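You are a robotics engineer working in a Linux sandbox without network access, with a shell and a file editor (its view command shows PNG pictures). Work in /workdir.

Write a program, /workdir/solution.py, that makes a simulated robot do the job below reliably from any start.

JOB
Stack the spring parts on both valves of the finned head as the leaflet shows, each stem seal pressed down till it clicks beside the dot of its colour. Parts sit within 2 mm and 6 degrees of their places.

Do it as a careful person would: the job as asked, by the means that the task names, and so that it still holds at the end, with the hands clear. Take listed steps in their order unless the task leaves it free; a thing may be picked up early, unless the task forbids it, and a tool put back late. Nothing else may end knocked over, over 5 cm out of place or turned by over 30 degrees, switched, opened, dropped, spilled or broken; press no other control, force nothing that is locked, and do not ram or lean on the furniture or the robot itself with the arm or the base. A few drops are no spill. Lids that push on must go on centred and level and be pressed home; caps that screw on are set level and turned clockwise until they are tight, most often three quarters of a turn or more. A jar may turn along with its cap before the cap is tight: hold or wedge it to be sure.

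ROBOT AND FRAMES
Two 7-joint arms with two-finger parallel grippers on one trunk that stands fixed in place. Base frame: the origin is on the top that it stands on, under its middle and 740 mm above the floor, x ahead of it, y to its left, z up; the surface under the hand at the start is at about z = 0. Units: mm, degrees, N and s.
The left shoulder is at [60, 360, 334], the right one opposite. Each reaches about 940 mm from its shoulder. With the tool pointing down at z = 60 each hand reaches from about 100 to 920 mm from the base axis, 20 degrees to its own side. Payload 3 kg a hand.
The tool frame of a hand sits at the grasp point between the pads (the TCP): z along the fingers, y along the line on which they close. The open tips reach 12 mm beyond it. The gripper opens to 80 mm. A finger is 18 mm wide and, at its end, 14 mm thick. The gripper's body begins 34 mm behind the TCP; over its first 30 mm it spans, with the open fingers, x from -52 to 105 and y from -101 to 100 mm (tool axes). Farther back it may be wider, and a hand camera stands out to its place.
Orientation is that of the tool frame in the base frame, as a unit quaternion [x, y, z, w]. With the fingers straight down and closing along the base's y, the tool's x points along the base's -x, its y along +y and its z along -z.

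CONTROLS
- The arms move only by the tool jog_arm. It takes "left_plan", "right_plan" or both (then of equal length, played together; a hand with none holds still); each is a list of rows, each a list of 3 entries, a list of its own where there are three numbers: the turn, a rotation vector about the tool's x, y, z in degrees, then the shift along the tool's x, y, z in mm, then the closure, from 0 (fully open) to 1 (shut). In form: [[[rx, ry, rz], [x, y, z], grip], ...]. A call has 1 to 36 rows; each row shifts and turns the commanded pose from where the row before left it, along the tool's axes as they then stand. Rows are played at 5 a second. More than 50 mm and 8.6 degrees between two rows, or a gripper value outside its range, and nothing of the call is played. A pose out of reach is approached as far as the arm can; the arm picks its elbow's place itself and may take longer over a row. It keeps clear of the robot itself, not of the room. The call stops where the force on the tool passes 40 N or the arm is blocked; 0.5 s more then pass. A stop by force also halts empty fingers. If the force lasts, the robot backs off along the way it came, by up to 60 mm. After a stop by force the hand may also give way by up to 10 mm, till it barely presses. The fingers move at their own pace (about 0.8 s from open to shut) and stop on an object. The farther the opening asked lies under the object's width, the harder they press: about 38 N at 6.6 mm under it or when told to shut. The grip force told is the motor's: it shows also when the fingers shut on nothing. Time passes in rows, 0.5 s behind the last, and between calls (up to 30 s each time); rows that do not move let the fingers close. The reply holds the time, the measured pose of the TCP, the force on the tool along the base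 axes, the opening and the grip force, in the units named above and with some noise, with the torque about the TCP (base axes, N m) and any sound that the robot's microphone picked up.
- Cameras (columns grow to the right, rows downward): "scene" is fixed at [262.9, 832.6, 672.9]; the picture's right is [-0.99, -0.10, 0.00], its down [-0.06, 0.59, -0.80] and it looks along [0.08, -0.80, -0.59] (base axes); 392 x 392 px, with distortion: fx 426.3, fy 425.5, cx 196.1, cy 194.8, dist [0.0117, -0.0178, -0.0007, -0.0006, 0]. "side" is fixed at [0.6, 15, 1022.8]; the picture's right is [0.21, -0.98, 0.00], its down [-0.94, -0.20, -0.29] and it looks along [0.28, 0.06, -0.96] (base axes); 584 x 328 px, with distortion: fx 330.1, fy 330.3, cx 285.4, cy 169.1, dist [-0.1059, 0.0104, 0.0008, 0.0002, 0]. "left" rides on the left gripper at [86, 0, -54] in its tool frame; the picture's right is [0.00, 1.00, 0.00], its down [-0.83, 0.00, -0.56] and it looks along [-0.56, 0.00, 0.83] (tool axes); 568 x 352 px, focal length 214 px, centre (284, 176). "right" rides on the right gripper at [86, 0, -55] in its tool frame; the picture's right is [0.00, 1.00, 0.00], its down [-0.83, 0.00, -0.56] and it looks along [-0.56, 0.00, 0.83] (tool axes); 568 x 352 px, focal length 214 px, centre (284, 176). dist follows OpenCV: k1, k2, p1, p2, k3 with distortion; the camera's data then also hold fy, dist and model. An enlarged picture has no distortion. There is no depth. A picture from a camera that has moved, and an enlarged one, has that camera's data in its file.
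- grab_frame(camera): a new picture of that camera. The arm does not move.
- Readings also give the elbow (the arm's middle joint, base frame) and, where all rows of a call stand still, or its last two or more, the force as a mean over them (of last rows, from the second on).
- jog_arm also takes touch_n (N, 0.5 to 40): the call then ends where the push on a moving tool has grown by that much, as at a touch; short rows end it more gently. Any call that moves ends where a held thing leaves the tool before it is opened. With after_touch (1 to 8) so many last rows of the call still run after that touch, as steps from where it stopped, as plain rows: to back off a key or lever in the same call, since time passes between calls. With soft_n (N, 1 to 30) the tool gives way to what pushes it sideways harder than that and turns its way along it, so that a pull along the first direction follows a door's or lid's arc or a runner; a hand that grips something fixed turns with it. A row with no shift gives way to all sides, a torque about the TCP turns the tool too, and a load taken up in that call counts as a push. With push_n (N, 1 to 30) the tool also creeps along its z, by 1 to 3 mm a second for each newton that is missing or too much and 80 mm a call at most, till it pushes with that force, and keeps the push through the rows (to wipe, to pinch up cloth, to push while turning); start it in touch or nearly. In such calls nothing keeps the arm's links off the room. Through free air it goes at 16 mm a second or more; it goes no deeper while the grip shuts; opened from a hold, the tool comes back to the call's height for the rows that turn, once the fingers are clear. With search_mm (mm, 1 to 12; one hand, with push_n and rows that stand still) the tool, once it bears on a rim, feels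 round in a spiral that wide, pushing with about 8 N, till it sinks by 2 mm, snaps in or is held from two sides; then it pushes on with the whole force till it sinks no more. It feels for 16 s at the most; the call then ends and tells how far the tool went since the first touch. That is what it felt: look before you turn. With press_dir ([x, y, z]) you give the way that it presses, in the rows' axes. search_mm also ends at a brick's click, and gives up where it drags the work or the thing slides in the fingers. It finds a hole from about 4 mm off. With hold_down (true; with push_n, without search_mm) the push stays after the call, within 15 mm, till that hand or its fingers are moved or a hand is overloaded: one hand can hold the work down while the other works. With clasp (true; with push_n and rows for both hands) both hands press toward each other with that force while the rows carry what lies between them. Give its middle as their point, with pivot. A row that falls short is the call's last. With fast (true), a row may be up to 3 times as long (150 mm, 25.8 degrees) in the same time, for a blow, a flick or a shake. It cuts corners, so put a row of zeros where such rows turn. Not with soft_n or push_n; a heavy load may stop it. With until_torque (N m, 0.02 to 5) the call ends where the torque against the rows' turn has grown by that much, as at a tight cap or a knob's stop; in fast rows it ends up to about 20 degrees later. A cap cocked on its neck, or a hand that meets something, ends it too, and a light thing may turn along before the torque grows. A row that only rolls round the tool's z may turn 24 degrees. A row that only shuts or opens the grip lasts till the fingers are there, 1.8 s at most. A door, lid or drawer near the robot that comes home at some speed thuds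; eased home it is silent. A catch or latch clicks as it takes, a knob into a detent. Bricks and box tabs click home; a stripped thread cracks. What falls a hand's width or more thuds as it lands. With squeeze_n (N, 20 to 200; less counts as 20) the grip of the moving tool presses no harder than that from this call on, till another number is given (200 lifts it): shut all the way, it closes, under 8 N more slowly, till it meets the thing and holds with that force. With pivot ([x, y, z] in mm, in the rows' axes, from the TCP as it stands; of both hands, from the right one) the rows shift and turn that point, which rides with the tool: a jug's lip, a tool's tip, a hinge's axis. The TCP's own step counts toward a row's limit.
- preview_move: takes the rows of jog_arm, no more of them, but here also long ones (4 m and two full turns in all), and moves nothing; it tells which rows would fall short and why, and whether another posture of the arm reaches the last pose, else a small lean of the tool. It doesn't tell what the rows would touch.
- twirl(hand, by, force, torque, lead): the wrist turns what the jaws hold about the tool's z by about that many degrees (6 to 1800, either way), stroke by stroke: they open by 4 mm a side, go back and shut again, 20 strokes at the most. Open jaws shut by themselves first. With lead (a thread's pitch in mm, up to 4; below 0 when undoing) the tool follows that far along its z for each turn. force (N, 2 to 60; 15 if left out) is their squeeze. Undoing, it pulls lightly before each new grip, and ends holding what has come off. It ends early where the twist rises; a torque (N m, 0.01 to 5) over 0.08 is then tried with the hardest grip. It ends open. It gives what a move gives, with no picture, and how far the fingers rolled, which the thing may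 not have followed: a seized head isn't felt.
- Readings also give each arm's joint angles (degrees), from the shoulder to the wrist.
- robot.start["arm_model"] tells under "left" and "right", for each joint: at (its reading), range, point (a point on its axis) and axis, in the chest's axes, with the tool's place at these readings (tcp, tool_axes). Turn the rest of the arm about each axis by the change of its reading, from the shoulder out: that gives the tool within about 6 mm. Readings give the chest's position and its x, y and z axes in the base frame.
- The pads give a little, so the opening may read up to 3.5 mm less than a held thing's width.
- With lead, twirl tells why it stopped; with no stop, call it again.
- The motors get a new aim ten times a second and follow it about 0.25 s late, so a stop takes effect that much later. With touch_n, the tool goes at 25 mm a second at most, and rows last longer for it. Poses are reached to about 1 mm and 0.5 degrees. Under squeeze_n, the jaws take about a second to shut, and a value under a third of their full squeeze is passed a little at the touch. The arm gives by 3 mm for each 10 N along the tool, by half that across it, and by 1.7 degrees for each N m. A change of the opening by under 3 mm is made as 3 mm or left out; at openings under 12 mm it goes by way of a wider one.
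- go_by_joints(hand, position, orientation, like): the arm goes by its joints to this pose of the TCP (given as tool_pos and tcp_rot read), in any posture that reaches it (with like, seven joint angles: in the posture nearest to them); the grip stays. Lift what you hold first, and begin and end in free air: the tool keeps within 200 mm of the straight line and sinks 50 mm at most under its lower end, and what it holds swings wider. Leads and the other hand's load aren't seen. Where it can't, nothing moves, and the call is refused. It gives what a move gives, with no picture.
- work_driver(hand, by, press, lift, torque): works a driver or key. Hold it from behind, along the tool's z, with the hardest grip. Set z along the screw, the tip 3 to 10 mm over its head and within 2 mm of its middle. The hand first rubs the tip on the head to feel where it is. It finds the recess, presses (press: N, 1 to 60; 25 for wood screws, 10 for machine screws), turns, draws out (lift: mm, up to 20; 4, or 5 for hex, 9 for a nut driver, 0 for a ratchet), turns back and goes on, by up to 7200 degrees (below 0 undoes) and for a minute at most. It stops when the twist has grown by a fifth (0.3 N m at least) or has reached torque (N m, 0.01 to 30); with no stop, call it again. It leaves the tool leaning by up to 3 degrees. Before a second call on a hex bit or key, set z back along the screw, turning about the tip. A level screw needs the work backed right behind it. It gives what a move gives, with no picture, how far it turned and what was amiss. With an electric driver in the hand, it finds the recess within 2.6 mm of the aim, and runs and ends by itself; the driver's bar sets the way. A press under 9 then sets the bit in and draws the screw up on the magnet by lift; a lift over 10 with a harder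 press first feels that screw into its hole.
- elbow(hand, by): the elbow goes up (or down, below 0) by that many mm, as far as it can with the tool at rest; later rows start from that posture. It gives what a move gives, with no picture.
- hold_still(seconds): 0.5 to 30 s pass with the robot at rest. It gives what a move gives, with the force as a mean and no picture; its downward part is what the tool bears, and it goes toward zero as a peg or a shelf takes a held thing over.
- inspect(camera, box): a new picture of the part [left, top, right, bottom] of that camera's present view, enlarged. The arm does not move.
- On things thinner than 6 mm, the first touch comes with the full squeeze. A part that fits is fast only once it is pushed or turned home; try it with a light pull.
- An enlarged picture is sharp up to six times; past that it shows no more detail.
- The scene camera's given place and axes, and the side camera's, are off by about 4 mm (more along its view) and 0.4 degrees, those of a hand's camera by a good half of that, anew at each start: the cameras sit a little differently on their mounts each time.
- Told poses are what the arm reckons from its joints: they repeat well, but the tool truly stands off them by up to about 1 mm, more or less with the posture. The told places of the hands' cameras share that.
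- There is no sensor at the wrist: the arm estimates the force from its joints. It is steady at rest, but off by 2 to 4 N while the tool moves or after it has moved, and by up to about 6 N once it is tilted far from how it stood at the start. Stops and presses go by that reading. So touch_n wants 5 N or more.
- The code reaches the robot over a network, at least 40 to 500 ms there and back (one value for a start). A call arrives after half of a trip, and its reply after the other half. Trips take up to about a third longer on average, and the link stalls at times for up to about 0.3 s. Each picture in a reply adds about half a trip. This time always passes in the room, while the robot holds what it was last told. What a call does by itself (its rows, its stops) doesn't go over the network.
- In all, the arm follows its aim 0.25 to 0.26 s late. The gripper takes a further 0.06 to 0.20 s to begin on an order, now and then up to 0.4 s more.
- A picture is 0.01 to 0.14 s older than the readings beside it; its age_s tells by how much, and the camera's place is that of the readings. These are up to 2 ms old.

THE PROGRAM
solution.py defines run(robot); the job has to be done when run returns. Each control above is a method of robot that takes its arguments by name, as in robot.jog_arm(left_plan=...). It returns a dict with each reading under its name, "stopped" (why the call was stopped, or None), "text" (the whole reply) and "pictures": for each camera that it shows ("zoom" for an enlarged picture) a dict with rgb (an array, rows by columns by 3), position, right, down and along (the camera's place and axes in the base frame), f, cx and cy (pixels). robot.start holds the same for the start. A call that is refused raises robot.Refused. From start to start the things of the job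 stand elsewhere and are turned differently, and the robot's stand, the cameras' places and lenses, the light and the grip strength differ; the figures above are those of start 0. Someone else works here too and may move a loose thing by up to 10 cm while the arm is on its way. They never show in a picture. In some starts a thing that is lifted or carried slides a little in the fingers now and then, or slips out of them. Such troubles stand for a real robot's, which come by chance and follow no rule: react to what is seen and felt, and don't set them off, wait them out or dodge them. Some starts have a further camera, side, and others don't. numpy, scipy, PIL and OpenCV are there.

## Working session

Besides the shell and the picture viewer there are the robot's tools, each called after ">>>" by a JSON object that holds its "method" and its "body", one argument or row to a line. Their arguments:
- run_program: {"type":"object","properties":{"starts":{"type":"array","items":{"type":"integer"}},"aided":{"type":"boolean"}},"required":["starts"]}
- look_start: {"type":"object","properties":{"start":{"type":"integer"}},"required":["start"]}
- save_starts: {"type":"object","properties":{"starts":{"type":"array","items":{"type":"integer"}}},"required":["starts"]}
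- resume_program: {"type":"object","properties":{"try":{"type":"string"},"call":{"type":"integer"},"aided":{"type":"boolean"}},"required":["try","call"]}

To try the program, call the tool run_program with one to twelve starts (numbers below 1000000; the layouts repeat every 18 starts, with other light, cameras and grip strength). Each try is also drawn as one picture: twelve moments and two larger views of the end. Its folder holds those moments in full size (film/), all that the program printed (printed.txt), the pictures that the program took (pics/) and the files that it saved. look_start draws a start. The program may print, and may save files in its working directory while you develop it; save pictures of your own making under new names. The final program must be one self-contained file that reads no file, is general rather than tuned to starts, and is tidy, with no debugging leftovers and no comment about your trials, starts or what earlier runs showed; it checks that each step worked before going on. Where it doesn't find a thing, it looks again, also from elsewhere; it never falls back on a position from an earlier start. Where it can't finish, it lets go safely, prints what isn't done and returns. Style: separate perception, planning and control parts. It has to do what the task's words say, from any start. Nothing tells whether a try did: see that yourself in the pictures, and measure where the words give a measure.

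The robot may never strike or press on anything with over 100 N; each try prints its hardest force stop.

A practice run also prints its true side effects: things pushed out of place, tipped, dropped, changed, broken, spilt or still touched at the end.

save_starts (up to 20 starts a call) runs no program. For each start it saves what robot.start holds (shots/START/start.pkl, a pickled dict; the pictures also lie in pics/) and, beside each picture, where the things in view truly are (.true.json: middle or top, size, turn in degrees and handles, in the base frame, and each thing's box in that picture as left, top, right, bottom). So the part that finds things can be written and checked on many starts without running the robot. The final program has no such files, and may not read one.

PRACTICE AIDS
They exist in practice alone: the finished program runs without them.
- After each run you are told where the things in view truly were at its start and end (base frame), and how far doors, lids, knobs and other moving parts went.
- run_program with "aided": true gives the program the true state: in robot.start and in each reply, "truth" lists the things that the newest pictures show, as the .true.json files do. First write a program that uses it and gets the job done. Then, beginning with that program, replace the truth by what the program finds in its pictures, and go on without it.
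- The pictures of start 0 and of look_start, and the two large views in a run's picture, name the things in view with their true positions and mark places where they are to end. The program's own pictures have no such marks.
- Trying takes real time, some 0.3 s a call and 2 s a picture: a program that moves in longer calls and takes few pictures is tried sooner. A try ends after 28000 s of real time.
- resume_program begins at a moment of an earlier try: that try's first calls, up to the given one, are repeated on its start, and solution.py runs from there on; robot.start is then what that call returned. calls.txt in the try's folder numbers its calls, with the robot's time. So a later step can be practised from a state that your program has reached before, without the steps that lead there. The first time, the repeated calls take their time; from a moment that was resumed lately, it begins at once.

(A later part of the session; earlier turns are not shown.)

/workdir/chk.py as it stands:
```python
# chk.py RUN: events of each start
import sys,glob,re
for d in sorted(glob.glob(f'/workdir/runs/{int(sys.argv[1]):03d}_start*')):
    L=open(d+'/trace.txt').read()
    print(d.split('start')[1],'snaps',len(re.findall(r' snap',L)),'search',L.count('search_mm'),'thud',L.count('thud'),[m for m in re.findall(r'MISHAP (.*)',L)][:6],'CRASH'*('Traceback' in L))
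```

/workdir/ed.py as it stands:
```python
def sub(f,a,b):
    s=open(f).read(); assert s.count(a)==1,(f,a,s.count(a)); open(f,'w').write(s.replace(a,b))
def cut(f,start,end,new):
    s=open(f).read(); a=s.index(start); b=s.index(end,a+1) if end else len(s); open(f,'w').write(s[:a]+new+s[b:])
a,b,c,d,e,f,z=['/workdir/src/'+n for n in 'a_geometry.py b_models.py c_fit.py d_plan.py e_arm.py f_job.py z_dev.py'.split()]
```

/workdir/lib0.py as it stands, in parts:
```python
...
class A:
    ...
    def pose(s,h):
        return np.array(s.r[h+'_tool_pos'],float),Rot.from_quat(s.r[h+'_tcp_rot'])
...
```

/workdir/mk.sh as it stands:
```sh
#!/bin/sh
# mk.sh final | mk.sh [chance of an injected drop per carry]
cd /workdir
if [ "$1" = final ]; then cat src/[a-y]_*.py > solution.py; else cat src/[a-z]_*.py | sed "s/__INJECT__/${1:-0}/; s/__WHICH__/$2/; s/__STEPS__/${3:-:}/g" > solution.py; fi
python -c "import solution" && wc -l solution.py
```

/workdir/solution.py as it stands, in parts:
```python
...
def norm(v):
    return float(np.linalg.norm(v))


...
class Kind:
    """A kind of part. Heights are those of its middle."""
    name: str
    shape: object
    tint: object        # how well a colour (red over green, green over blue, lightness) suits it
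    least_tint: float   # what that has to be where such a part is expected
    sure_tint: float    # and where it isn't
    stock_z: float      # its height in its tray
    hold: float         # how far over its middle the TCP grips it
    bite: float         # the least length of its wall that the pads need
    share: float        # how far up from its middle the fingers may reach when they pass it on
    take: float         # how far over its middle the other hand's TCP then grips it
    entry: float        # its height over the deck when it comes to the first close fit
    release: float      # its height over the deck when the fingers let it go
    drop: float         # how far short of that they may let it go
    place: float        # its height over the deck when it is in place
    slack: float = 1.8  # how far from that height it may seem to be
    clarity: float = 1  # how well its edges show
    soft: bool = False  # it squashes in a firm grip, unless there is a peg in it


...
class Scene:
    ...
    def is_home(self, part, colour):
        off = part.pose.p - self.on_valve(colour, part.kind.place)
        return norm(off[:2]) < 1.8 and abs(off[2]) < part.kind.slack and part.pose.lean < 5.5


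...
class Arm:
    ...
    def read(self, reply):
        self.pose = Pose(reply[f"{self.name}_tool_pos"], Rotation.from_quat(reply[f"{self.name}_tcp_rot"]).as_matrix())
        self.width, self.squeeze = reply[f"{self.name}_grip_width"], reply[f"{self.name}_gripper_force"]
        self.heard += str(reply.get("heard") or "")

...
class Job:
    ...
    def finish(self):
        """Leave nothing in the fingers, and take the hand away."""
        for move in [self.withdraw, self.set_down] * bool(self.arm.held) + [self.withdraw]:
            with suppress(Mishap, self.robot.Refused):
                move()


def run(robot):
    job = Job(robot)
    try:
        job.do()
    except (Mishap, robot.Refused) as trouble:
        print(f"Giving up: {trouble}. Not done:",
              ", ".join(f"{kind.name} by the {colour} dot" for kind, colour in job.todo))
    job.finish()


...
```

>>> {"method": "run_program", "body": {
  "starts": [113,114,115,116,117,118,119,120,121,122,123,124]
}}

```text
start 113: the program ran to its end; ended at 679 s after 390 calls; force stops 0; side effects: none; picture: runs/038_start113/film.png
truly, at the start (base frame, mm): finned head middle [310.0, 2.0, 54.0], turned 107.0 degrees; spring seat middle [272.0, 155.0, 16.0], turned -90.0 degrees; inner spring middle [247.0, -188.0, 23.0], turned -87.0 degrees; outer spring middle [251.0, -258.0, 25.0], turned -87.0 degrees; spring retainer middle [272.0, 265.0, 16.0], turned -90.0 degrees; spring seat middle [328.0, 155.0, 16.0], turned -90.0 degrees; inner spring middle [303.0, -185.0, 23.0], turned -87.0 degrees; outer spring middle [307.0, -255.0, 25.0], turned -87.0 degrees; spring retainer middle [328.0, 265.0, 16.0], turned -90.0 degrees; spring leaflet middle [565.0, -86.0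, 133.0], turned -92.0 degrees
truly, at the end (base frame, mm): finned head middle [310.0, 2.0, 54.0], turned 107.0 degrees; spring seat middle [319.0, -26.0, 61.0], turned -90.0 degrees; inner spring middle [319.0, -26.0, 81.0], turned -60.0 degrees; outer spring middle [319.0, -26.0, 81.0], turned -43.0 degrees; spring retainer middle [318.0, -26.0, 99.0], turned -90.0 degrees; spring seat middle [302.0, 29.0, 61.0], turned -105.0 degrees; inner spring middle [302.0, 29.0, 81.0], turned -88.0 degrees; outer spring middle [302.0, 29.0, 81.0], turned -118.0 degrees; spring retainer middle [302.0, 29.0, 99.0], turned -90.0 degrees; green stem seal middle [318.0, -26.0, 71.0], turned -90.0 degrees; red stem seal middle [302.0, 30.0, 71.0], turned -90.0 degrees; spring leaflet middle [565.0, -86.0, 133.0], turned -92.0 degrees; seal tray middle [300.0, 211.0, 9.0], turned -90.0 degrees; spring tray middle [277.0, -222.0, 8.0], turned -87.0 degrees

start 114: the program ran to its end; ended at 533 s after 396 calls; force stops 0; side effects: none; picture: runs/038_start114/film.png
truly, at the start (base frame, mm): finned head middle [309.0, -42.0, 54.0], turned 90.0 degrees; spring seat middle [222.0, 105.0, 16.0], turned -90.0 degrees; inner spring middle [229.0, -308.0, 23.0], turned -55.0 degrees; outer spring middle [270.0, -365.0, 25.0], turned -55.0 degrees; spring retainer middle [222.0, 215.0, 16.0], turned -90.0 degrees; spring seat middle [278.0, 105.0, 16.0], turned -90.0 degrees; inner spring middle [275.0, -275.0, 23.0], turned -55.0 degrees; outer spring middle [316.0, -333.0, 25.0], turned -55.0 degrees; spring retainer middle [278.0, 215.0, 16.0], turned -90.0 degrees; green stem seal middle [222.0, 160.0, 11.0], turned -90.0 degrees; red stem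 seal middle [278.0, 160.0, 11.0], turned -90.0 degrees; spring leaflet middle [536.0, -36.0, 133.0], turned -100.0 degrees; seal tray middle [250.0, 160.0, 9.0], turned -90.0 degrees; spring tray middle [272.0, -320.0, 8.0], turned -55.0 degrees
truly, at the end (base frame, mm): finned head middle [308.0, -42.0, 54.0], turned 90.0 degrees; spring seat middle [308.0, -71.0, 61.0], turned -150.0 degrees; inner spring middle [308.0, -71.0, 81.0], turned -84.0 degrees; outer spring middle [308.0, -71.0, 81.0], turned -9.0 degrees; spring retainer middle [308.0, -71.0, 99.0], turned -80.0 degrees; spring seat middle [308.0, -13.0, 61.0], turned -59.0 degrees; inner spring middle [308.0, -13.0, 81.0], turned -53.0 degrees; outer spring middle [309.0, -13.0, 81.0], turned -24.0 degrees; spring retainer middle [308.0, -13.0, 99.0], turned -89.0 degrees; green stem seal middle [308.0, -71.0, 71.0], turned -78.0 degrees; red stem seal middle [308.0, -13.0, 71.0], turned -89.0 degrees; spring leaflet middle [536.0, -36.0, 133.0], turned -100.0 degrees; seal tray middle [250.0, 161.0, 9.0], turned -90.0 degrees

start 115: the program ran to its end; ended at 527 s after 417 calls; force stops 1, the hardest at 40 N; side effects: none; picture: runs/038_start115/film.png
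truly, at the start (base frame, mm): finned head middle [282.0, -105.0, 54.0], turned 3.0 degrees; spring seat middle [272.0, 55.0, 16.0], turned -90.0 degrees; inner spring middle [260.0, -275.0, 23.0], turned -94.0 degrees; outer spring middle [255.0, -344.0, 25.0], turned -94.0 degrees; spring retainer middle [272.0, 165.0, 16.0], turned -90.0 degrees; spring seat middle [328.0, 55.0, 16.0], turned -90.0 degrees; inner spring middle [316.0, -279.0, 23.0], turned -94.0 degrees; outer spring middle [311.0, -348.0, 25.0], turned -94.0 degrees; spring retainer middle [328.0, 165.0, 16.0], turned -90.0 degrees; green stem seal middle [272.0, 110.0, 11.0], turned -90.0 degrees; red stem seal middle [328.0, 110.0, 11.0], turned -90.0 degrees; spring leaflet middle [521.0, -174.0, 133.0], turned -83.0 degrees; spring tray middle [285.0, -311.0, 8.0], turned -94.0 degrees
truly, at the end (base frame, mm): finned head middle [281.0, -105.0, 54.0], turned 3.0 degrees; spring seat middle [310.0, -103.0, 61.0], turned 180.0 degrees; inner spring middle [311.0, -104.0, 81.0], turned -93.0 degrees; outer spring middle [311.0, -103.0, 81.0], turned -94.0 degrees; spring retainer middle [310.0, -104.0, 99.0], turned -90.0 degrees; spring seat middle [252.0, -106.0, 61.0], turned -150.0 degrees; inner spring middle [252.0, -106.0, 81.0], turned -95.0 degrees; outer spring middle [252.0, -106.0, 81.0], turned -94.0 degrees; spring retainer middle [252.0, -106.0, 99.0], turned -90.0 degrees; green stem seal middle [252.0, -106.0, 71.0], turned -90.0 degrees; seal tray middle [300.0, 110.0, 9.0], turned -90.0 degrees; spring leaflet middle [521.0, -174.0, 133.0], turned -83.0 degrees
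Looking again: the outer spring isn't seen in its place
Looking again: the left hand was stopped on its way

start 116: the program ran to its end; ended at 620 s after 387 calls; force stops 0; side effects: none; picture: runs/038_start116/film.png
truly, at the start (base frame, mm): finned head middle [259.0, 8.0, 54.0], turned 72.0 degrees; spring seat middle [272.0, 155.0, 16.0], turned -90.0 degrees; inner spring middle [253.0, -178.0, 23.0], turned -93.0 degrees; outer spring middle [249.0, -248.0, 25.0], turned -93.0 degrees; spring retainer middle [272.0, 265.0, 16.0], turned -90.0 degrees; spring seat middle [328.0, 155.0, 16.0], turned -90.0 degrees; inner spring middle [309.0, -181.0, 23.0], turned -93.0 degrees; outer spring middle [305.0, -251.0, 25.0], turned -93.0 degrees; spring retainer middle [328.0, 265.0, 16.0], turned -90.0 degrees; green stem seal middle [272.0, 210.0, 11.0], turned -90.0 degrees; red stem seal middle [328.0, 210.0, 11.0], turned -90.0 degrees; spring leaflet middle [564.0, -18.0, 133.0], turned -94.0 degrees; spring tray middle [279.0, -214.0, 8.0], turned -93.0 degrees; seal tray middle [300.0, 210.0, 9.0], turned -90.0 degrees
truly, at the end (base frame, mm): finned head middle [258.0, 7.0, 54.0], turned 72.0 degrees; spring seat middle [266.0, 35.0, 61.0], turned -16.0 degrees; inner spring middle [266.0, 35.0, 81.0], turned -92.0 degrees; outer spring middle [266.0, 35.0, 81.0], turned -92.0 degrees; spring retainer middle [266.0, 35.0, 99.0], turned -92.0 degrees; spring seat middle [249.0, -20.0, 61.0], turned -121.0 degrees; inner spring middle [249.0, -20.0, 81.0], turned -61.0 degrees; outer spring middle [249.0, -20.0, 81.0], turned -47.0 degrees; spring retainer middle [249.0, -20.0, 99.0], turned -87.0 degrees; green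 stem seal middle [249.0, -20.0, 71.0], turned -91.0 degrees; red stem seal middle [267.0, 35.0, 71.0], turned -90.0 degrees; spring leaflet middle [564.0, -18.0, 133.0], turned -94.0 degrees; seal tray middle [298.0, 206.0, 9.0], turned -90.0 degrees; spring tray middle [279.0, -214.0, 8.0], turned -93.0 degrees

start 117: the program ran to its end; ended at 597 s after 433 calls; force stops 1, the hardest at 40 N; side effects: none; picture: runs/038_start117/film.png
truly, at the start (base frame, mm): finned head middle [171.0, -98.0, 54.0], turned -166.0 degrees; spring seat middle [222.0, 55.0, 16.0], turned -90.0 degrees; inner spring middle [225.0, -312.0, 23.0], turned -101.0 degrees; outer spring middle [212.0, -381.0, 25.0], turned -101.0 degrees; spring retainer middle [222.0, 165.0, 16.0], turned -90.0 degrees; spring seat middle [278.0, 55.0, 16.0], turned -90.0 degrees; inner spring middle [280.0, -323.0, 23.0], turned -101.0 degrees; outer spring middle [267.0, -392.0, 25.0], turned -101.0 degrees; spring retainer middle [278.0, 165.0, 16.0], turned -90.0 degrees; green stem seal middle [222.0, 110.0, 11.0], turned -90.0 degrees; red stem seal middle [278.0, 110.0, 11.0], turned -90.0 degrees; spring leaflet middle [541.0, -98.0, 133.0], turned -86.0 degrees; seal tray middle [250.0, 110.0, 9.0], turned -90.0 degrees; spring tray middle [246.0, -352.0, 8.0], turned -101.0 degrees
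truly, at the end (base frame, mm): finned head middle [171.0, -99.0, 54.0], turned -166.0 degrees; spring seat middle [144.0, -106.0, 61.0], turned -150.0 degrees; inner spring middle [144.0, -106.0, 81.0], turned -148.0 degrees; outer spring middle [144.0, -106.0, 81.0], turned 3.0 degrees; spring retainer middle [143.0, -106.0, 99.0], turned -90.0 degrees; spring seat middle [200.0, -92.0, 61.0], turned -90.0 degrees; inner spring middle [200.0, -92.0, 81.0], turned -131.0 degrees; outer spring middle [200.0, -92.0, 81.0], turned -146.0 degrees; spring retainer middle [200.0, -92.0, 99.0], turned -90.0 degrees; green stem seal middle [199.0, -92.0, 71.0], turned -91.0 degrees; red stem seal middle [143.0, -106.0, 71.0], turned -90.0 degrees; seal tray middle [250.0, 111.0, 9.0], turned -90.0 degrees; spring leaflet middle [541.0, -98.0, 133.0], turned -86.0 degrees

start 118: the program ran to its end; ended at 574 s after 400 calls; force stops 0; side effects: none; picture: runs/038_start118/film.png
truly, at the start (base frame, mm): finned head middle [306.0, -11.0, 54.0], turned 73.0 degrees; spring seat middle [222.0, 155.0, 16.0], turned -90.0 degrees; inner spring middle [221.0, -211.0, 23.0], turned -80.0 degrees; outer spring middle [233.0, -279.0, 25.0], turned -80.0 degrees; spring retainer middle [222.0, 265.0, 16.0], turned -90.0 degrees; spring seat middle [278.0, 155.0, 16.0], turned -90.0 degrees; inner spring middle [276.0, -201.0, 23.0], turned -80.0 degrees; outer spring middle [289.0, -269.0, 25.0], turned -80.0 degrees; spring retainer middle [278.0, 265.0, 16.0], turned -90.0 degrees; spring leaflet middle [528.0, -74.0, 133.0], turned -81.0 degrees; seal tray middle [250.0, 210.0, 9.0], turned -90.0 degrees; spring tray middle [255.0, -240.0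, 8.0], turned -80.0 degrees
truly, at the end (base frame, mm): finned head middle [304.0, -15.0, 54.0], turned 73.0 degrees; spring seat middle [296.0, -43.0, 61.0], turned -60.0 degrees; inner spring middle [296.0, -42.0, 81.0], turned -80.0 degrees; outer spring middle [296.0, -43.0, 81.0], turned -34.0 degrees; spring retainer middle [296.0, -42.0, 99.0], turned -85.0 degrees; spring seat middle [313.0, 13.0, 61.0], turned -135.0 degrees; inner spring middle [313.0, 14.0, 81.0], turned -80.0 degrees; outer spring middle [312.0, 13.0, 81.0], turned -50.0 degrees; spring retainer middle [313.0, 13.0, 99.0], turned -90.0 degrees; green stem seal middle [296.0, -42.0, 71.0], turned -90.0 degrees; red stem seal middle [313.0, 13.0, 71.0], turned -90.0 degrees; spring leaflet middle [528.0, -74.0, 133.0], turned -81.0 degrees; seal tray middle [249.0, 208.0, 9.0], turned -90.0 degrees; spring tray middle [255.0, -240.0, 8.0], turned -80.0 degrees

start 119: the program ran to its end; ended at 649 s after 416 calls; force stops 0; side effects: none; picture: runs/038_start119/film.png
truly, at the start (base frame, mm): finned head middle [326.0, -25.0, 54.0], turned 31.0 degrees; spring seat middle [261.0, 157.0, 16.0], turned -92.0 degrees; inner spring middle [272.0, -199.0, 23.0], turned -110.0 degrees; outer spring middle [249.0, -265.0, 25.0], turned -110.0 degrees; spring retainer middle [265.0, 267.0, 16.0], turned -92.0 degrees; spring seat middle [317.0, 155.0, 16.0], turned -92.0 degrees; inner spring middle [325.0, -218.0, 23.0], turned -110.0 degrees; outer spring middle [301.0, -284.0, 25.0], turned -110.0 degrees; spring retainer middle [321.0, 265.0, 16.0], turned -92.0 degrees; green stem seal middle [263.0, 212.0, 11.0], turned -92.0 degrees; red stem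 seal middle [319.0, 210.0, 11.0], turned -92.0 degrees; spring leaflet middle [561.0, 57.0, 133.0], turned -87.0 degrees; seal tray middle [291.0, 211.0, 9.0], turned -92.0 degrees; spring tray middle [287.0, -242.0, 8.0], turned -110.0 degrees
truly, at the end (base frame, mm): finned head middle [326.0, -25.0, 54.0], turned 31.0 degrees; spring seat middle [301.0, -40.0, 61.0], turned -31.0 degrees; inner spring middle [351.0, -10.0, 81.0], turned -107.0 degrees; outer spring middle [351.0, -10.0, 81.0], turned -135.0 degrees; spring retainer middle [301.0, -40.0, 99.0], turned -102.0 degrees; spring seat middle [351.0, -10.0, 61.0], turned -137.0 degrees; inner spring middle [301.0, -40.0, 81.0], turned -108.0 degrees; outer spring middle [301.0, -41.0, 81.0], turned -93.0 degrees; spring retainer middle [350.0, -10.0, 99.0], turned -93.0 degrees; green stem seal middle [301.0, -40.0, 71.0], turned -92.0 degrees; spring leaflet middle [561.0, 57.0, 133.0], turned -87.0 degrees; seal tray middle [292.0, 212.0, 9.0], turned -92.0 degrees; spring tray middle [286.0, -241.0, 8.0], turned -110.0 degrees
Looking again: the outer spring slipped out of the fingers

start 120: the program ran to its end; ended at 524 s after 387 calls; force stops 0; side effects: none; picture: runs/038_start120/film.png
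truly, at the start (base frame, mm): finned head middle [250.0, -101.0, 54.0], turned -12.0 degrees; spring seat middle [273.0, 54.0, 16.0], turned -87.0 degrees; inner spring middle [270.0, -312.0, 23.0], turned -103.0 degrees; outer spring middle [255.0, -380.0, 25.0], turned -103.0 degrees; spring retainer middle [267.0, 164.0, 16.0], turned -87.0 degrees; spring seat middle [329.0, 58.0, 16.0], turned -87.0 degrees; inner spring middle [325.0, -324.0, 23.0], turned -103.0 degrees; outer spring middle [309.0, -392.0, 25.0], turned -103.0 degrees; spring retainer middle [323.0, 167.0, 16.0], turned -87.0 degrees; green stem seal middle [270.0, 109.0, 11.0], turned -87.0 degrees; red stem seal middle [326.0, 112.0, 11.0], turned -87.0 degrees; spring leaflet middle [569.0, -214.0, 133.0], turned -88.0 degrees; spring tray middle [290.0, -352.0, 8.0], turned -103.0 degrees; seal tray middle [298.0, 111.0, 9.0], turned -87.0 degrees
truly, at the end (base frame, mm): finned head middle [250.0, -102.0, 54.0], turned -11.0 degrees; spring seat middle [278.0, -107.0, 61.0], turned 168.0 degrees; inner spring middle [278.0, -107.0, 81.0], turned -103.0 degrees; outer spring middle [279.0, -107.0, 81.0], turned -28.0 degrees; spring retainer middle [278.0, -107.0, 99.0], turned -71.0 degrees; spring seat middle [221.0, -96.0, 61.0], turned 168.0 degrees; inner spring middle [221.0, -97.0, 81.0], turned -104.0 degrees; outer spring middle [221.0, -97.0, 81.0], turned -104.0 degrees; spring retainer middle [221.0, -96.0, 99.0], turned -87.0 degrees; green stem seal middle [221.0, -96.0, 71.0], turned -87.0 degrees; red stem seal middle [278.0, -107.0, 71.0], turned -87.0 degrees; seal tray middle [298.0, 111.0, 9.0], turned -87.0 degrees; spring leaflet middle [569.0, -214.0,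 133.0], turned -88.0 degrees

start 121: the program ran to its end; ended at 612 s after 426 calls; force stops 2, the hardest at 40 N; side effects: none; picture: runs/038_start121/film.png
truly, at the start (base frame, mm): finned head middle [185.0, -19.0, 54.0], turned -90.0 degrees; spring seat middle [222.0, 155.0, 16.0], turned -90.0 degrees; inner spring middle [199.0, -207.0, 23.0], turned -92.0 degrees; outer spring middle [196.0, -277.0, 25.0], turned -92.0 degrees; spring retainer middle [222.0, 265.0, 16.0], turned -90.0 degrees; spring seat middle [278.0, 155.0, 16.0], turned -90.0 degrees; inner spring middle [255.0, -210.0, 23.0], turned -92.0 degrees; outer spring middle [252.0, -280.0, 25.0], turned -92.0 degrees; spring retainer middle [278.0, 265.0, 16.0], turned -90.0 degrees; green stem seal middle [222.0, 210.0, 11.0], turned -90.0 degrees; red stem seal middle [278.0, 210.0, 11.0], turned -90.0 degrees; spring leaflet middle [477.0, -83.0, 133.0], turned -84.0 degrees; seal tray middle [250.0, 210.0, 9.0], turned -90.0 degrees; spring tray middle [226.0, -243.0, 8.0], turned -92.0 degrees
truly, at the end (base frame, mm): finned head middle [184.0, -19.0, 54.0], turned -90.0 degrees; spring seat middle [184.0, -48.0, 61.0], turned -77.0 degrees; inner spring middle [184.0, -48.0, 81.0], turned -93.0 degrees; outer spring middle [184.0, -48.0, 81.0], turned 104.0 degrees; spring retainer middle [184.0, -48.0, 99.0], turned -106.0 degrees; spring seat middle [184.0, 10.0, 61.0], turned -29.0 degrees; inner spring middle [184.0, 10.0, 81.0], turned -89.0 degrees; outer spring middle [184.0, 10.0, 81.0], turned -137.0 degrees; spring retainer middle [184.0, 10.0, 99.0], turned -90.0 degrees; green stem seal middle [185.0, 10.0, 71.0], turned -79.0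 degrees; red stem seal middle [184.0, -48.0, 71.0], turned -68.0 degrees; spring leaflet middle [477.0, -83.0, 133.0], turned -84.0 degrees; seal tray middle [250.0, 208.0, 9.0], turned -90.0 degrees; spring tray middle [226.0, -244.0, 8.0], turned -92.0 degrees
Looking again: the left hand met something

start 122: the program ran to its end; ended at 526 s after 383 calls; force stops 0; side effects: none; picture: runs/038_start122/film.png
truly, at the start (base frame, mm): finned head middle [185.0, 61.0, 54.0], turned 74.0 degrees; spring seat middle [227.0, 206.0, 16.0], turned -91.0 degrees; inner spring middle [232.0, -202.0, 23.0], turned -59.0 degrees; outer spring middle [267.0, -262.0, 25.0], turned -59.0 degrees; spring retainer middle [230.0, 316.0, 16.0], turned -91.0 degrees; spring seat middle [283.0, 205.0, 16.0], turned -91.0 degrees; inner spring middle [280.0, -174.0, 23.0], turned -59.0 degrees; outer spring middle [315.0, -234.0, 25.0], turned -59.0 degrees; spring retainer middle [286.0, 315.0, 16.0], turned -91.0 degrees; spring leaflet middle [515.0, 98.0, 133.0], turned -87.0 degrees; spring tray middle [273.0, -218.0, 8.0], turned -59.0 degrees; seal tray middle [257.0, 261.0, 9.0], turned -91.0 degrees
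truly, at the end (base frame, mm): finned head middle [184.0, 57.0, 54.0], turned 74.0 degrees; spring seat middle [192.0, 85.0, 61.0], turned -91.0 degrees; inner spring middle [176.0, 30.0, 81.0], turned -32.0 degrees; outer spring middle [176.0, 30.0, 81.0], turned -15.0 degrees; spring retainer middle [192.0, 85.0, 99.0], turned -90.0 degrees; spring seat middle [176.0, 30.0, 61.0], turned -61.0 degrees; inner spring middle [192.0, 85.0, 81.0], turned -60.0 degrees; outer spring middle [192.0, 85.0, 81.0], turned -30.0 degrees; spring retainer middle [176.0, 30.0, 99.0], turned -97.0 degrees; green stem seal middle [176.0, 30.0, 71.0], turned -91.0 degrees; red stem seal middle [192.0, 85.0, 71.0], turned -90.0 degrees; spring leaflet middle [515.0, 98.0, 133.0], turned -87.0 degrees; spring tray middle [273.0, -218.0, 8.0], turned -59.0 degrees; seal tray middle [256.0, 258.0, 9.0], turned -91.0 degrees

start 123: the program ran to its end; ended at 492 s after 389 calls; force stops 0; side effects: none; picture: runs/038_start123/film.png
truly, at the start (base frame, mm): finned head middle [330.0, -39.0, 54.0], turned -175.0 degrees; spring seat middle [283.0, 98.0, 16.0], turned -81.0 degrees; inner spring middle [284.0, -267.0, 23.0], turned -78.0 degrees; outer spring middle [299.0, -336.0, 25.0], turned -78.0 degrees; spring retainer middle [267.0, 207.0, 16.0], turned -81.0 degrees; spring seat middle [339.0, 107.0, 16.0], turned -81.0 degrees; inner spring middle [339.0, -255.0, 23.0], turned -78.0 degrees; outer spring middle [354.0, -324.0, 25.0], turned -78.0 degrees; spring retainer middle [322.0, 215.0, 16.0], turned -81.0 degrees; green stem seal middle [275.0, 152.0, 11.0], turned -81.0 degrees; red stem seal middle [330.0, 161.0, 11.0], turned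 -81.0 degrees; spring leaflet middle [539.0, -65.0, 133.0], turned -93.0 degrees; seal tray middle [303.0, 157.0, 9.0], turned -81.0 degrees; spring tray middle [319.0, -296.0, 8.0], turned -78.0 degrees
truly, at the end (base frame, mm): finned head middle [330.0, -39.0, 54.0], turned -174.0 degrees; spring seat middle [302.0, -42.0, 61.0], turned -80.0 degrees; inner spring middle [359.0, -36.0, 81.0], turned -107.0 degrees; outer spring middle [360.0, -36.0, 81.0], turned -107.0 degrees; spring retainer middle [302.0, -42.0, 99.0], turned -81.0 degrees; spring seat middle [359.0, -36.0, 61.0], turned -80.0 degrees; inner spring middle [302.0, -41.0, 81.0], turned -46.0 degrees; outer spring middle [302.0, -42.0, 81.0], turned -76.0 degrees; spring retainer middle [359.0, -36.0, 99.0], turned -78.0 degrees; green stem seal middle [359.0, -36.0, 71.0], turned -81.0 degrees; red stem seal middle [301.0, -41.0, 71.0], turned -81.0 degrees; spring leaflet middle [539.0, -65.0, 133.0], turned -93.0 degrees; seal tray middle [302.0, 156.0, 9.0], turned -81.0 degrees

start 124: the program ran to its end; ended at 481 s after 384 calls; force stops 0; side effects: none; picture: runs/038_start124/film.png
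truly, at the start (base frame, mm): finned head middle [335.0, -38.0, 54.0], turned -170.0 degrees; spring seat middle [278.0, 148.0, 16.0], turned -80.0 degrees; inner spring middle [275.0, -236.0, 23.0], turned -69.0 degrees; outer spring middle [300.0, -301.0, 25.0], turned -69.0 degrees; spring retainer middle [258.0, 256.0, 16.0], turned -80.0 degrees; spring seat middle [333.0, 158.0, 16.0], turned -80.0 degrees; inner spring middle [327.0, -215.0, 23.0], turned -69.0 degrees; outer spring middle [352.0, -280.0, 25.0], turned -69.0 degrees; spring retainer middle [313.0, 266.0, 16.0], turned -80.0 degrees; green stem seal middle [268.0, 202.0, 11.0], turned -80.0 degrees; red stem seal middle [323.0, 212.0, 11.0], turned -80.0 degrees; spring leaflet middle [572.0, 51.0, 133.0], turned -89.0 degrees; seal tray middle [296.0, 207.0, 9.0], turned -80.0 degrees; spring tray middle [313.0, -258.0, 8.0], turned -69.0 degrees
truly, at the end (base frame, mm): finned head middle [335.0, -38.0, 54.0], turned -169.0 degrees; spring seat middle [306.0, -43.0, 61.0], turned -78.0 degrees; inner spring middle [363.0, -32.0, 81.0], turned -38.0 degrees; outer spring middle [364.0, -32.0, 81.0], turned -113.0 degrees; spring retainer middle [306.0, -43.0, 99.0], turned -79.0 degrees; spring seat middle [364.0, -32.0, 61.0], turned -79.0 degrees; inner spring middle [307.0, -43.0, 81.0], turned -38.0 degrees; outer spring middle [307.0, -43.0, 81.0], turned -7.0 degrees; spring retainer middle [364.0, -32.0, 99.0], turned -78.0 degrees; green stem seal middle [363.0, -32.0, 71.0], turned -80.0 degrees; red stem seal middle [306.0, -43.0, 71.0], turned -77.0 degrees; spring leaflet middle [572.0, 51.0, 133.0], turned -89.0 degrees; seal tray middle [296.0, 208.0, 9.0], turned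 -80.0 degrees; spring tray middle [313.0, -258.0, 8.0], turned -68.0 degrees
```

```bash
cd /workdir; python chk.py 38; sed -n '/STEP outer spring/,/STEP spring retainer green/p' runs/038_start115/trace.txt | cut -c1-190 | head -50; grep -B6 -A3 "met something" runs/038_start121/trace.txt | cut -c1-200; grep -h "passed its" runs/038_start*/trace.txt | cut -c1-160
```

```text
113 snaps 2 search 0 thud 0 [] 
114 snaps 2 search 0 thud 0 [] 
115 snaps 2 search 0 thud 0 ["#290 the outer spring isn't seen in its place", '#323 the left hand was stopped on its way'] 
116 snaps 2 search 0 thud 0 [] 
117 snaps 2 search 0 thud 0 [] 
118 snaps 2 search 0 thud 0 [] 
119 snaps 2 search 0 thud 0 ['#272 the outer spring slipped out of the fingers'] 
120 snaps 2 search 0 thud 0 [] 
121 snaps 2 search 0 thud 0 ['#280 the left hand met something'] 
122 snaps 2 search 0 thud 0 [] 
123 snaps 2 search 0 thud 0 [] 
124 snaps 2 search 0 thud 0 [] 
STEP outer spring red #265 t [318.0]
 grasp #269 left [ 254.99 -343.4    37.  ] yaw -210 tilt 0 open 12 inhand [ 0.  0. 12.] slant 0 bite 19.0
   #270 fit outer spring OK s 0.76 t 0.38 [ 254.14 -343.3    24.93] lean 0.2 px 5.4
    shut #275 29.6 34.7
 carry yaw -210 w 29.6 inhand [-0.81  0.   12.47]
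   #280 head OK s 0.87 [ 280.53 -104.15   57.98] 2.91 px 2.9
    #281 held s 0.71 [-0.57  0.17 12.17] tilt [0.02 0.02] kept [-0.57  0.17 12.17]
    #285 left {'touch_n': 14} [310.4, -102.7, 92.9] F [2.0, -1.3, 0.8] w 29.6 35.2  
   #289 head OK s 0.88 [ 280.65 -104.28   58.06] 2.89 px 2.9
   #290 fit outer spring OK s 0.63 t 0.41 [ 309.82 -102.52   78.54] lean 0.4 px 4.9
!! MISHAP #290 the outer spring isn't seen in its place
 survey left #293
   #298 head OK s 0.74 [ 280.35 -103.19   57.99] 2.91 px 2.6
   #299 tray s 0.72 [298.79 111.59   0.  ] 90.0 d [0.15 0.26 0.  ]
   #300 tray s 0.78 [ 284.62 -308.91    0.  ] -94.2 d [ 0.   0.6 -0. ]
 examine outer spring [ 309.49 -102.68   80.48] #300
   #308 PIN outer spring OK s 0.67 t 0.43 [ 310.35 -102.6    80.51] lean 0.2 px 3.8
STEP outer spring green #308 t [374.0]
 grasp #312 left [ 310.87 -347.46   37.  ] yaw -210 tilt 0 open 12 inhand [ 0.  0. 12.] slant 0 bite 19.2
   #313 fit outer spring OK s 0.77 t 0.37 [ 309.88 -347.42   25.  ] lean 0.2 px 5.4
    shut #319 29.6 35.1
!! MISHAP #323 the left hand was stopped on its way
 survey left #327
   #332 head OK s 0.84 [ 280.29 -103.7    58.  ] 2.87 px 2.6
   #333 tray s 0.71 [298.86 110.99   0.  ] 90.1 d [ 0.07 -0.6   0.  ]
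   #334 tray s 0.77 [ 284.59 -309.61    0.  ] -94.1 d [-0.03 -0.7   0.  ]
 carry yaw -210 w 29.4 inhand [-0.19  0.   13.9 ]
   #338 head OK s 0.88 [ 280.55 -104.31   57.95] 2.88 px 2.8
    #339 held s 0.72 [ 0.14 -0.14 13.9 ] tilt [0.22 0.42] kept [ 0.14 -0.14 13.9 ]
    #343 left {'touch_n': 14} [251.6, -105.5, 94.2] F [0.7, -0.7, -0.3] w 29.4 34.8  
   #347 head OK s 0.80 [ 280.67 -104.16   57.95] 2.88 px 2.8
   #348 fit outer spring OK s 0.67 t 0.42 [ 251.75 -105.56   79.57] lean 0.5 px 4.9
STEP spring retainer red #348 t [436.0]
 survey right #356
   #361 head OK s 0.87 [ 280.41 -104.44   57.99] 2.94 px 2.6
   #362 tray s 0.76 [298.6  110.11   0.  ] 90.0 d [-0.26 -0.88  0.  ]
   #363 tray s 0.79 [ 284.86 -310.6     0.  ] -94.1 d [ 0.27 -0.98  0.  ]
 grasp #367 right [270.93 165.19  25.5 ] yaw 90 tilt 0 open 12 inhand [ 0.  0. 10.] slant 0 bite 2.5
   #368 fit spring retainer OK s 0.70 t 0.28 [271.18 165.2   15.68] lean 0.1 px 7.6
    shut #373 27.8 35.3
 carry yaw 90 w 27.8 inhand [ 0.45 -0.   10.32]
   #378 head OK s 0.87 [ 280.41 -104.49   58.03] 2.97 px 2.8
    #379 held s 0.73 [0.48 0.57 9.79] tilt [-1.63 -0.09] kept [0.48 0.57 9.79]
    #383 right {'touch_n': 14} [310.2, -102.7, 113.6] F [-0.1, 0.3, -1.7] w 27.8 34.9  
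   #387 head OK s 0.86 [ 280.56 -104.76   57.97] 2.95 px 2.8
   #388 fit spring retainer OK s 0.75 t 0.26 [ 309.79 -103.31   99.24] lean 0.1 px 6.8
STEP spring retainer green #388 t [491.1]
   #265 head OK s 0.86 [184.6  -20.12  58.1 ] -90.14 px 2.8
   #266 fit inner spring OK s 0.68 t 0.46 [184.59   8.89  80.92] lean 1.3 px 5.5
STEP outer spring red #266 t [376.5]
    previews 8 failed 7
 grasp #277 left [ 197.44 -277.96   37.  ] yaw -135 tilt 0 open 12 inhand [ 0.  0. 12.] slant 0 bite 19.2
   #278 fit outer spring OK s 0.80 t 0.45 [ 195.36 -278.7    25.07] lean 0.3 px 5.3
!! MISHAP #280 the left hand met something
 survey left #284
   #289 head OK s 0.83 [184.01 -21.09  58.04] -90.27 px 2.5
   #290 tray s 0.71 [249.24 206.74   0.  ] 90.0 d [-0.58 -0.51  0.  ]
    #190 right {'push_n': 25} [251.9, -105.3, 78.3] F [-1.1, 0.6, -0.2] w 14.4 34.8 snap the force on the tool passed its limit at 40 N (the readings
    #195 right {'push_n': 28} [199.4, -91.6, 78.3] F [2.6, 0.2, -4.2] w 14.3 27.5 snap the force on the tool passed its limit at 40 N (the readings
    #165 right {'push_n': 28} [183.6, -48.0, 78.4] F [-1.6, 0.1, 0.9] w 13.9 27.0 snap the force on the tool passed its limit at 40 N (the readings
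    #195 right {'push_n': 28} [185.3, 9.9, 75.4] F [-1.1, -1.2, 0.9] w 14.3 27.3 snap the force on the tool passed its limit at 40 N (the readings
```

```bash
cd /workdir && for s in 118 122; do grep -E "STEP|head OK|touch_n|push_n" runs/038_start$s/trace.txt | sed -n '14,40p' | cut -c1-150; echo; done; grep -E "STEP|grasp|previews|survey|carry" runs/038_start117/trace.txt | cut -c1-120
```

```text
   #73 head OK s 0.87 [304.48 -11.46  58.03] 73.27 px 2.8
   #100 head OK s 0.84 [304.83 -11.49  58.28] 73.25 px 2.9
   #105 head OK s 0.88 [304.53 -11.26  58.05] 73.31 px 2.9
    #110 right {'touch_n': 14} [312.4, 17.8, 75.0] F [-1.9, 1.2, -0.7] w 29.9 30.8  
   #114 head OK s 0.86 [304.55 -11.49  58.01] 73.31 px 2.8
STEP spring seat green #115 t [144.8]
   #130 head OK s 0.87 [305.06 -11.44  58.07] 73.26 px 2.9
   #135 head OK s 0.87 [304.88 -11.72  58.09] 73.24 px 2.9
    #140 right {'touch_n': 14} [295.9, -38.9, 75.4] F [1.6, 0.8, -0.7] w 29.2 31.2  
   #144 head OK s 0.85 [304.86 -11.61  58.06] 73.28 px 2.9
STEP red stem seal red #145 t [188.1]
   #162 head OK s 0.85 [304.66 -11.4   58.16] 73.23 px 2.9
   #167 head OK s 0.85 [304.6  -11.44  58.11] 73.27 px 2.9
    #172 right {'touch_n': 14} [313.0, 17.1, 79.9] F [-0.9, 0.2, -0.2] w 13.9 27.8  the force on the tool changed by as much as was asked; the c
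    #173 right {'push_n': 25} [313.3, 17.2, 78.6] F [-6.3, -7.3, 22.6] w 13.9 27.7 snap 
   #177 head OK s 0.87 [303.55 -14.89  58.13] 73.21 px 2.9
STEP green stem seal green #178 t [232.8]
   #195 head OK s 0.85 [303.9  -14.89  58.11] 73.20 px 2.9
    #200 right {'touch_n': 14} [295.4, -41.9, 80.1] F [-2.3, 0.0, 1.5] w 13.9 27.3  the force on the tool changed by as much as was asked; the c
    #201 right {'push_n': 25} [295.2, -41.8, 78.5] F [-8.6, -6.4, 25.8] w 13.9 28.0 snap 
   #205 head OK s 0.85 [303.71 -15.1   58.03] 73.17 px 2.9
STEP inner spring red #206 t [274.8]
   #220 head OK s 0.92 [303.37 -15.59  58.  ] 73.19 px 2.7
   #238 head OK s 0.90 [303.59 -15.19  58.05] 73.17 px 2.7
    #243 left {'touch_n': 14} [311.5, 13.2, 92.8] F [0.1, -0.6, -0.3] w 21.1 30.7  
   #247 head OK s 0.90 [303.71 -15.4   58.02] 73.21 px 2.8
STEP inner spring green #248 t [345.4]

   #73 head OK s 0.85 [184.87  59.8   57.96] 74.29 px 2.4
   #100 head OK s 0.87 [184.78  60.12  58.12] 74.17 px 2.8
    #105 right {'touch_n': 14} [192.5, 88.3, 74.9] F [-0.9, 0.3, 0.9] w 30.0 32.7  
   #109 head OK s 0.86 [184.75  60.1   58.07] 74.17 px 2.8
STEP spring seat green #110 t [130.1]
   #125 head OK s 0.84 [185.22  60.02  58.05] 74.18 px 2.8
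    #130 right {'touch_n': 14} [177.3, 33.0, 74.9] F [1.6, 0.5, -0.2] w 30.0 33.4  
   #134 head OK s 0.84 [184.91  59.95  58.02] 74.14 px 2.7
STEP red stem seal red #135 t [166.8]
   #150 head OK s 0.87 [184.65  59.99  58.02] 74.11 px 2.8
    #155 right {'touch_n': 7} [192.9, 88.6, 111.3] F [0.5, -0.6, 0.2] w 14.1 8.3  the force on the tool changed by as much as was asked; the c
    #158 right {'touch_n': 14} [192.8, 88.8, 80.0] F [1.3, 0.1, 2.0] w 14.1 30.8  
    #159 right {'push_n': 25} [192.6, 88.5, 78.5] F [0.9, -5.5, 25.3] w 14.1 31.1 snap 
   #163 head OK s 0.85 [183.97  57.27  58.02] 74.03 px 2.8
STEP green stem seal green #164 t [206.9]
   #181 head OK s 0.87 [184.11  57.17  58.01] 74.12 px 2.8
    #186 right {'touch_n': 14} [176.5, 29.4, 79.7] F [0.6, -0.4, -0.7] w 14.1 30.1 snap the force on the tool changed by as much as was asked; the c
   #190 head OK s 0.85 [183.83  56.6   57.97] 74.10 px 2.8
STEP inner spring red #191 t [243.1]
   #204 head OK s 0.91 [185.19  56.4   57.94] 74.19 px 2.4
   #222 head OK s 0.89 [184.89  56.53  58.06] 74.08 px 2.8
   #227 head OK s 0.90 [184.83  56.56  58.04] 74.07 px 2.8
    #232 left {'touch_n': 14} [193.4, 84.5, 94.9] F [-2.2, 0.0, -0.9] w 20.7 33.0  
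   #236 head OK s 0.90 [184.77  56.37  58.13] 74.07 px 2.8
STEP inner spring green #237 t [311.4]
   #252 head OK s 0.90 [185.01  56.37  58.03] 74.05 px 2.8
    #257 left {'touch_n': 14} [176.7, 29.8, 91.9] F [-0.5, -0.7, -1.8] w 20.7 33.4  

STEP spring seat red #2 t [3.1]
 survey left #7
 survey right #40
 survey right #68
 grasp #89 right [222.76  55.8   23.5 ] yaw 45 tilt 0 open 12 inhand [0. 0. 8.] slant 0 bite 2.5
 carry yaw -15 w 29.0 inhand [ 0.07 -0.    7.85]
STEP spring seat green #110 t [143.7]
 grasp #114 right [278.74  55.74  23.5 ] yaw -30 tilt 0 open 12 inhand [0. 0. 8.] slant 0 bite 2.5
 carry yaw -15 w 29.7 inhand [-0.72 -0.    7.86]
 carry yaw -30 w 29.7 inhand [-0.45  0.21  7.33]
STEP red stem seal red #140 t [188.1]
 grasp #144 right [278.8  110.73  19.  ] yaw -30 tilt 0 open 12 inhand [0. 0. 8.] slant 0 bite 6.5
 carry yaw -30 w 14.3 inhand [ 0.5  -0.    8.34]
STEP green stem seal green #170 t [236.0]
 grasp #174 right [222.83 110.83  19.  ] yaw -30 tilt 0 open 12 inhand [0. 0. 8.] slant 0 bite 6.5
 carry yaw -30 w 14.3 inhand [-0.49 -0.    8.52]
STEP inner spring red #200 t [281.9]
 survey left #208
    previews 5 failed 4
 grasp #224 left [ 225.65 -310.8    32.5 ] yaw -30 tilt 0 open 12 inhand [ 0.  0. 10.] slant 0 bite 19.2
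 carry yaw -75 w 20.6 inhand [-0.25  0.   12.01]
STEP inner spring green #246 t [350.0]
 grasp #250 left [ 280.59 -321.39   32.5 ] yaw -75 tilt 0 open 12 inhand [ 0.  0. 10.] slant 0 bite 19.2
 carry yaw -105 w 21.3 inhand [-0.22  0.    9.66]
STEP outer spring red #271 t [388.4]
    previews 38 failed 37
 grasp #312 left [ 213.89 -378.66   36.77] yaw -150 tilt 8 open 12 inhand [ 0.    0.   11.88] slant 8 bite 19.2
    previews 2 failed 1
 carry yaw -45 w 29.0 inhand [ 0.11 -0.   11.67]
STEP outer spring green #334 t [442.0]
 grasp #338 left [ 267.32 -390.21   37.  ] yaw -75 tilt 0 open 12 inhand [ 0.  0. 12.] slant 0 bite 19.0
 carry yaw -120 w 29.4 inhand [ 0.3  -0.   11.91]
 carry yaw -120 w 29.4 inhand [ 0.82  0.16 10.22]
STEP spring retainer red #364 t [485.1]
 survey right #372
 grasp #383 right [222.89 166.04  25.5 ] yaw -30 tilt 0 open 12 inhand [ 0.  0. 10.] slant 0 bite 2.5
 carry yaw -30 w 27.6 inhand [-0.49  0.   10.25]
STEP spring retainer green #404 t [553.0]
 grasp #408 right [278.98 165.95  25.5 ] yaw -30 tilt 0 open 12 inhand [ 0.  0. 10.] slant 0 bite 2.5
 carry yaw -30 w 28.0 inhand [-0.25 -0.   10.74]
```

```bash
cd /workdir && python - <<'E'
from ed import *
sub(d,"return norm(off[:2]) < 1.8 and abs(off[2]) < part.kind.slack and part.pose.lean < 5.5","return norm(off[:2]) < 1.8 and -2 < off[2] / part.kind.slack < 1 and part.pose.lean < 5.5")
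sub(b,"# how far from that height it may seem to be","# how much higher than that it may seem to be")
sub(f,"""              ", ".join(f"{kind.name} by the {colour} dot" for kind, colour in job.todo))
    job.finish()""","""              ", ".join(f"{kind.name} by the {colour} dot" for kind, colour in job.todo))
    finally:
        job.finish()""")
E
./mk.sh final; awk 'length>120{print FILENAME": "FNR": "length}' src/[a-f]*.py; python - <<'E'
import ast,re,collections
s=open('/workdir/solution.py').read(); t=ast.parse(s)
words=collections.Counter(re.findall(r'\b\w+\b',s))
names=set()
for n in ast.walk(t):
    if isinstance(n,(ast.FunctionDef,ast.ClassDef)): names.add(n.name)
    if isinstance(n,ast.Name) and isinstance(n.ctx,ast.Store): names.add(n.id)
    if isinstance(n,ast.Attribute) and isinstance(n.ctx,ast.Store): names.add(n.attr)
    if isinstance(n,ast.arg): names.add(n.arg)
    if isinstance(n,ast.alias): names.add((n.asname or n.name))
print([n for n in names if words[n]<2])
for fn in ast.walk(t):
    if isinstance(fn,ast.FunctionDef):
        st={x.id for x in ast.walk(fn) if isinstance(x,ast.Name) and isinstance(x.ctx,ast.Store)}|{a.arg for a in fn.args.args}
        ld={x.id for x in ast.walk(fn) if isinstance(x,ast.Name) and isinstance(x.ctx,ast.Load)}
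        u=st-ld-{'_','self'}
        if u: print(fn.name,u)
top={n.name for n in t.body if isinstance(n,(ast.FunctionDef,ast.ClassDef))}
for fn in ast.walk(t):
    if isinstance(fn,ast.FunctionDef):
        st={x.id for x in ast.walk(fn) if isinstance(x,ast.Name) and isinstance(x.ctx,ast.Store)}|{a.arg for a in fn.args.args}
        if st&top: print('shadow',fn.name,st&top)
print([n.name for n in ast.walk(t) if isinstance(n,(ast.FunctionDef,ast.ClassDef)) and not ast.get_docstring(n) and (n.end_lineno-n.lineno>7)])
E
```

```text
1866 solution.py
src/c_fit.py: 95: 126
src/c_fit.py: 109: 121
src/c_fit.py: 277: 125
src/c_fit.py: 367: 121
src/c_fit.py: 373: 122
src/d_plan.py: 69: 121
src/d_plan.py: 308: 124
src/d_plan.py: 325: 122
src/f_job.py: 99: 121
src/f_job.py: 324: 121
['__matmul__', 'run']
edges {'up'}
skin {'eye'}
edges {'up', 'eye'}
edges {'up', 'eye'}
shadow turn {'rotvec'}
shadow sample {'grid'}
shadow slide {'spread'}
shadow slab {'half_width'}
shadow ways {'slant'}
shadow pull {'slant'}
['Part', 'Grasp', 'run', 'edges', '__init__', 'find_trays', 'advance', 'fetch', 'stack']
```

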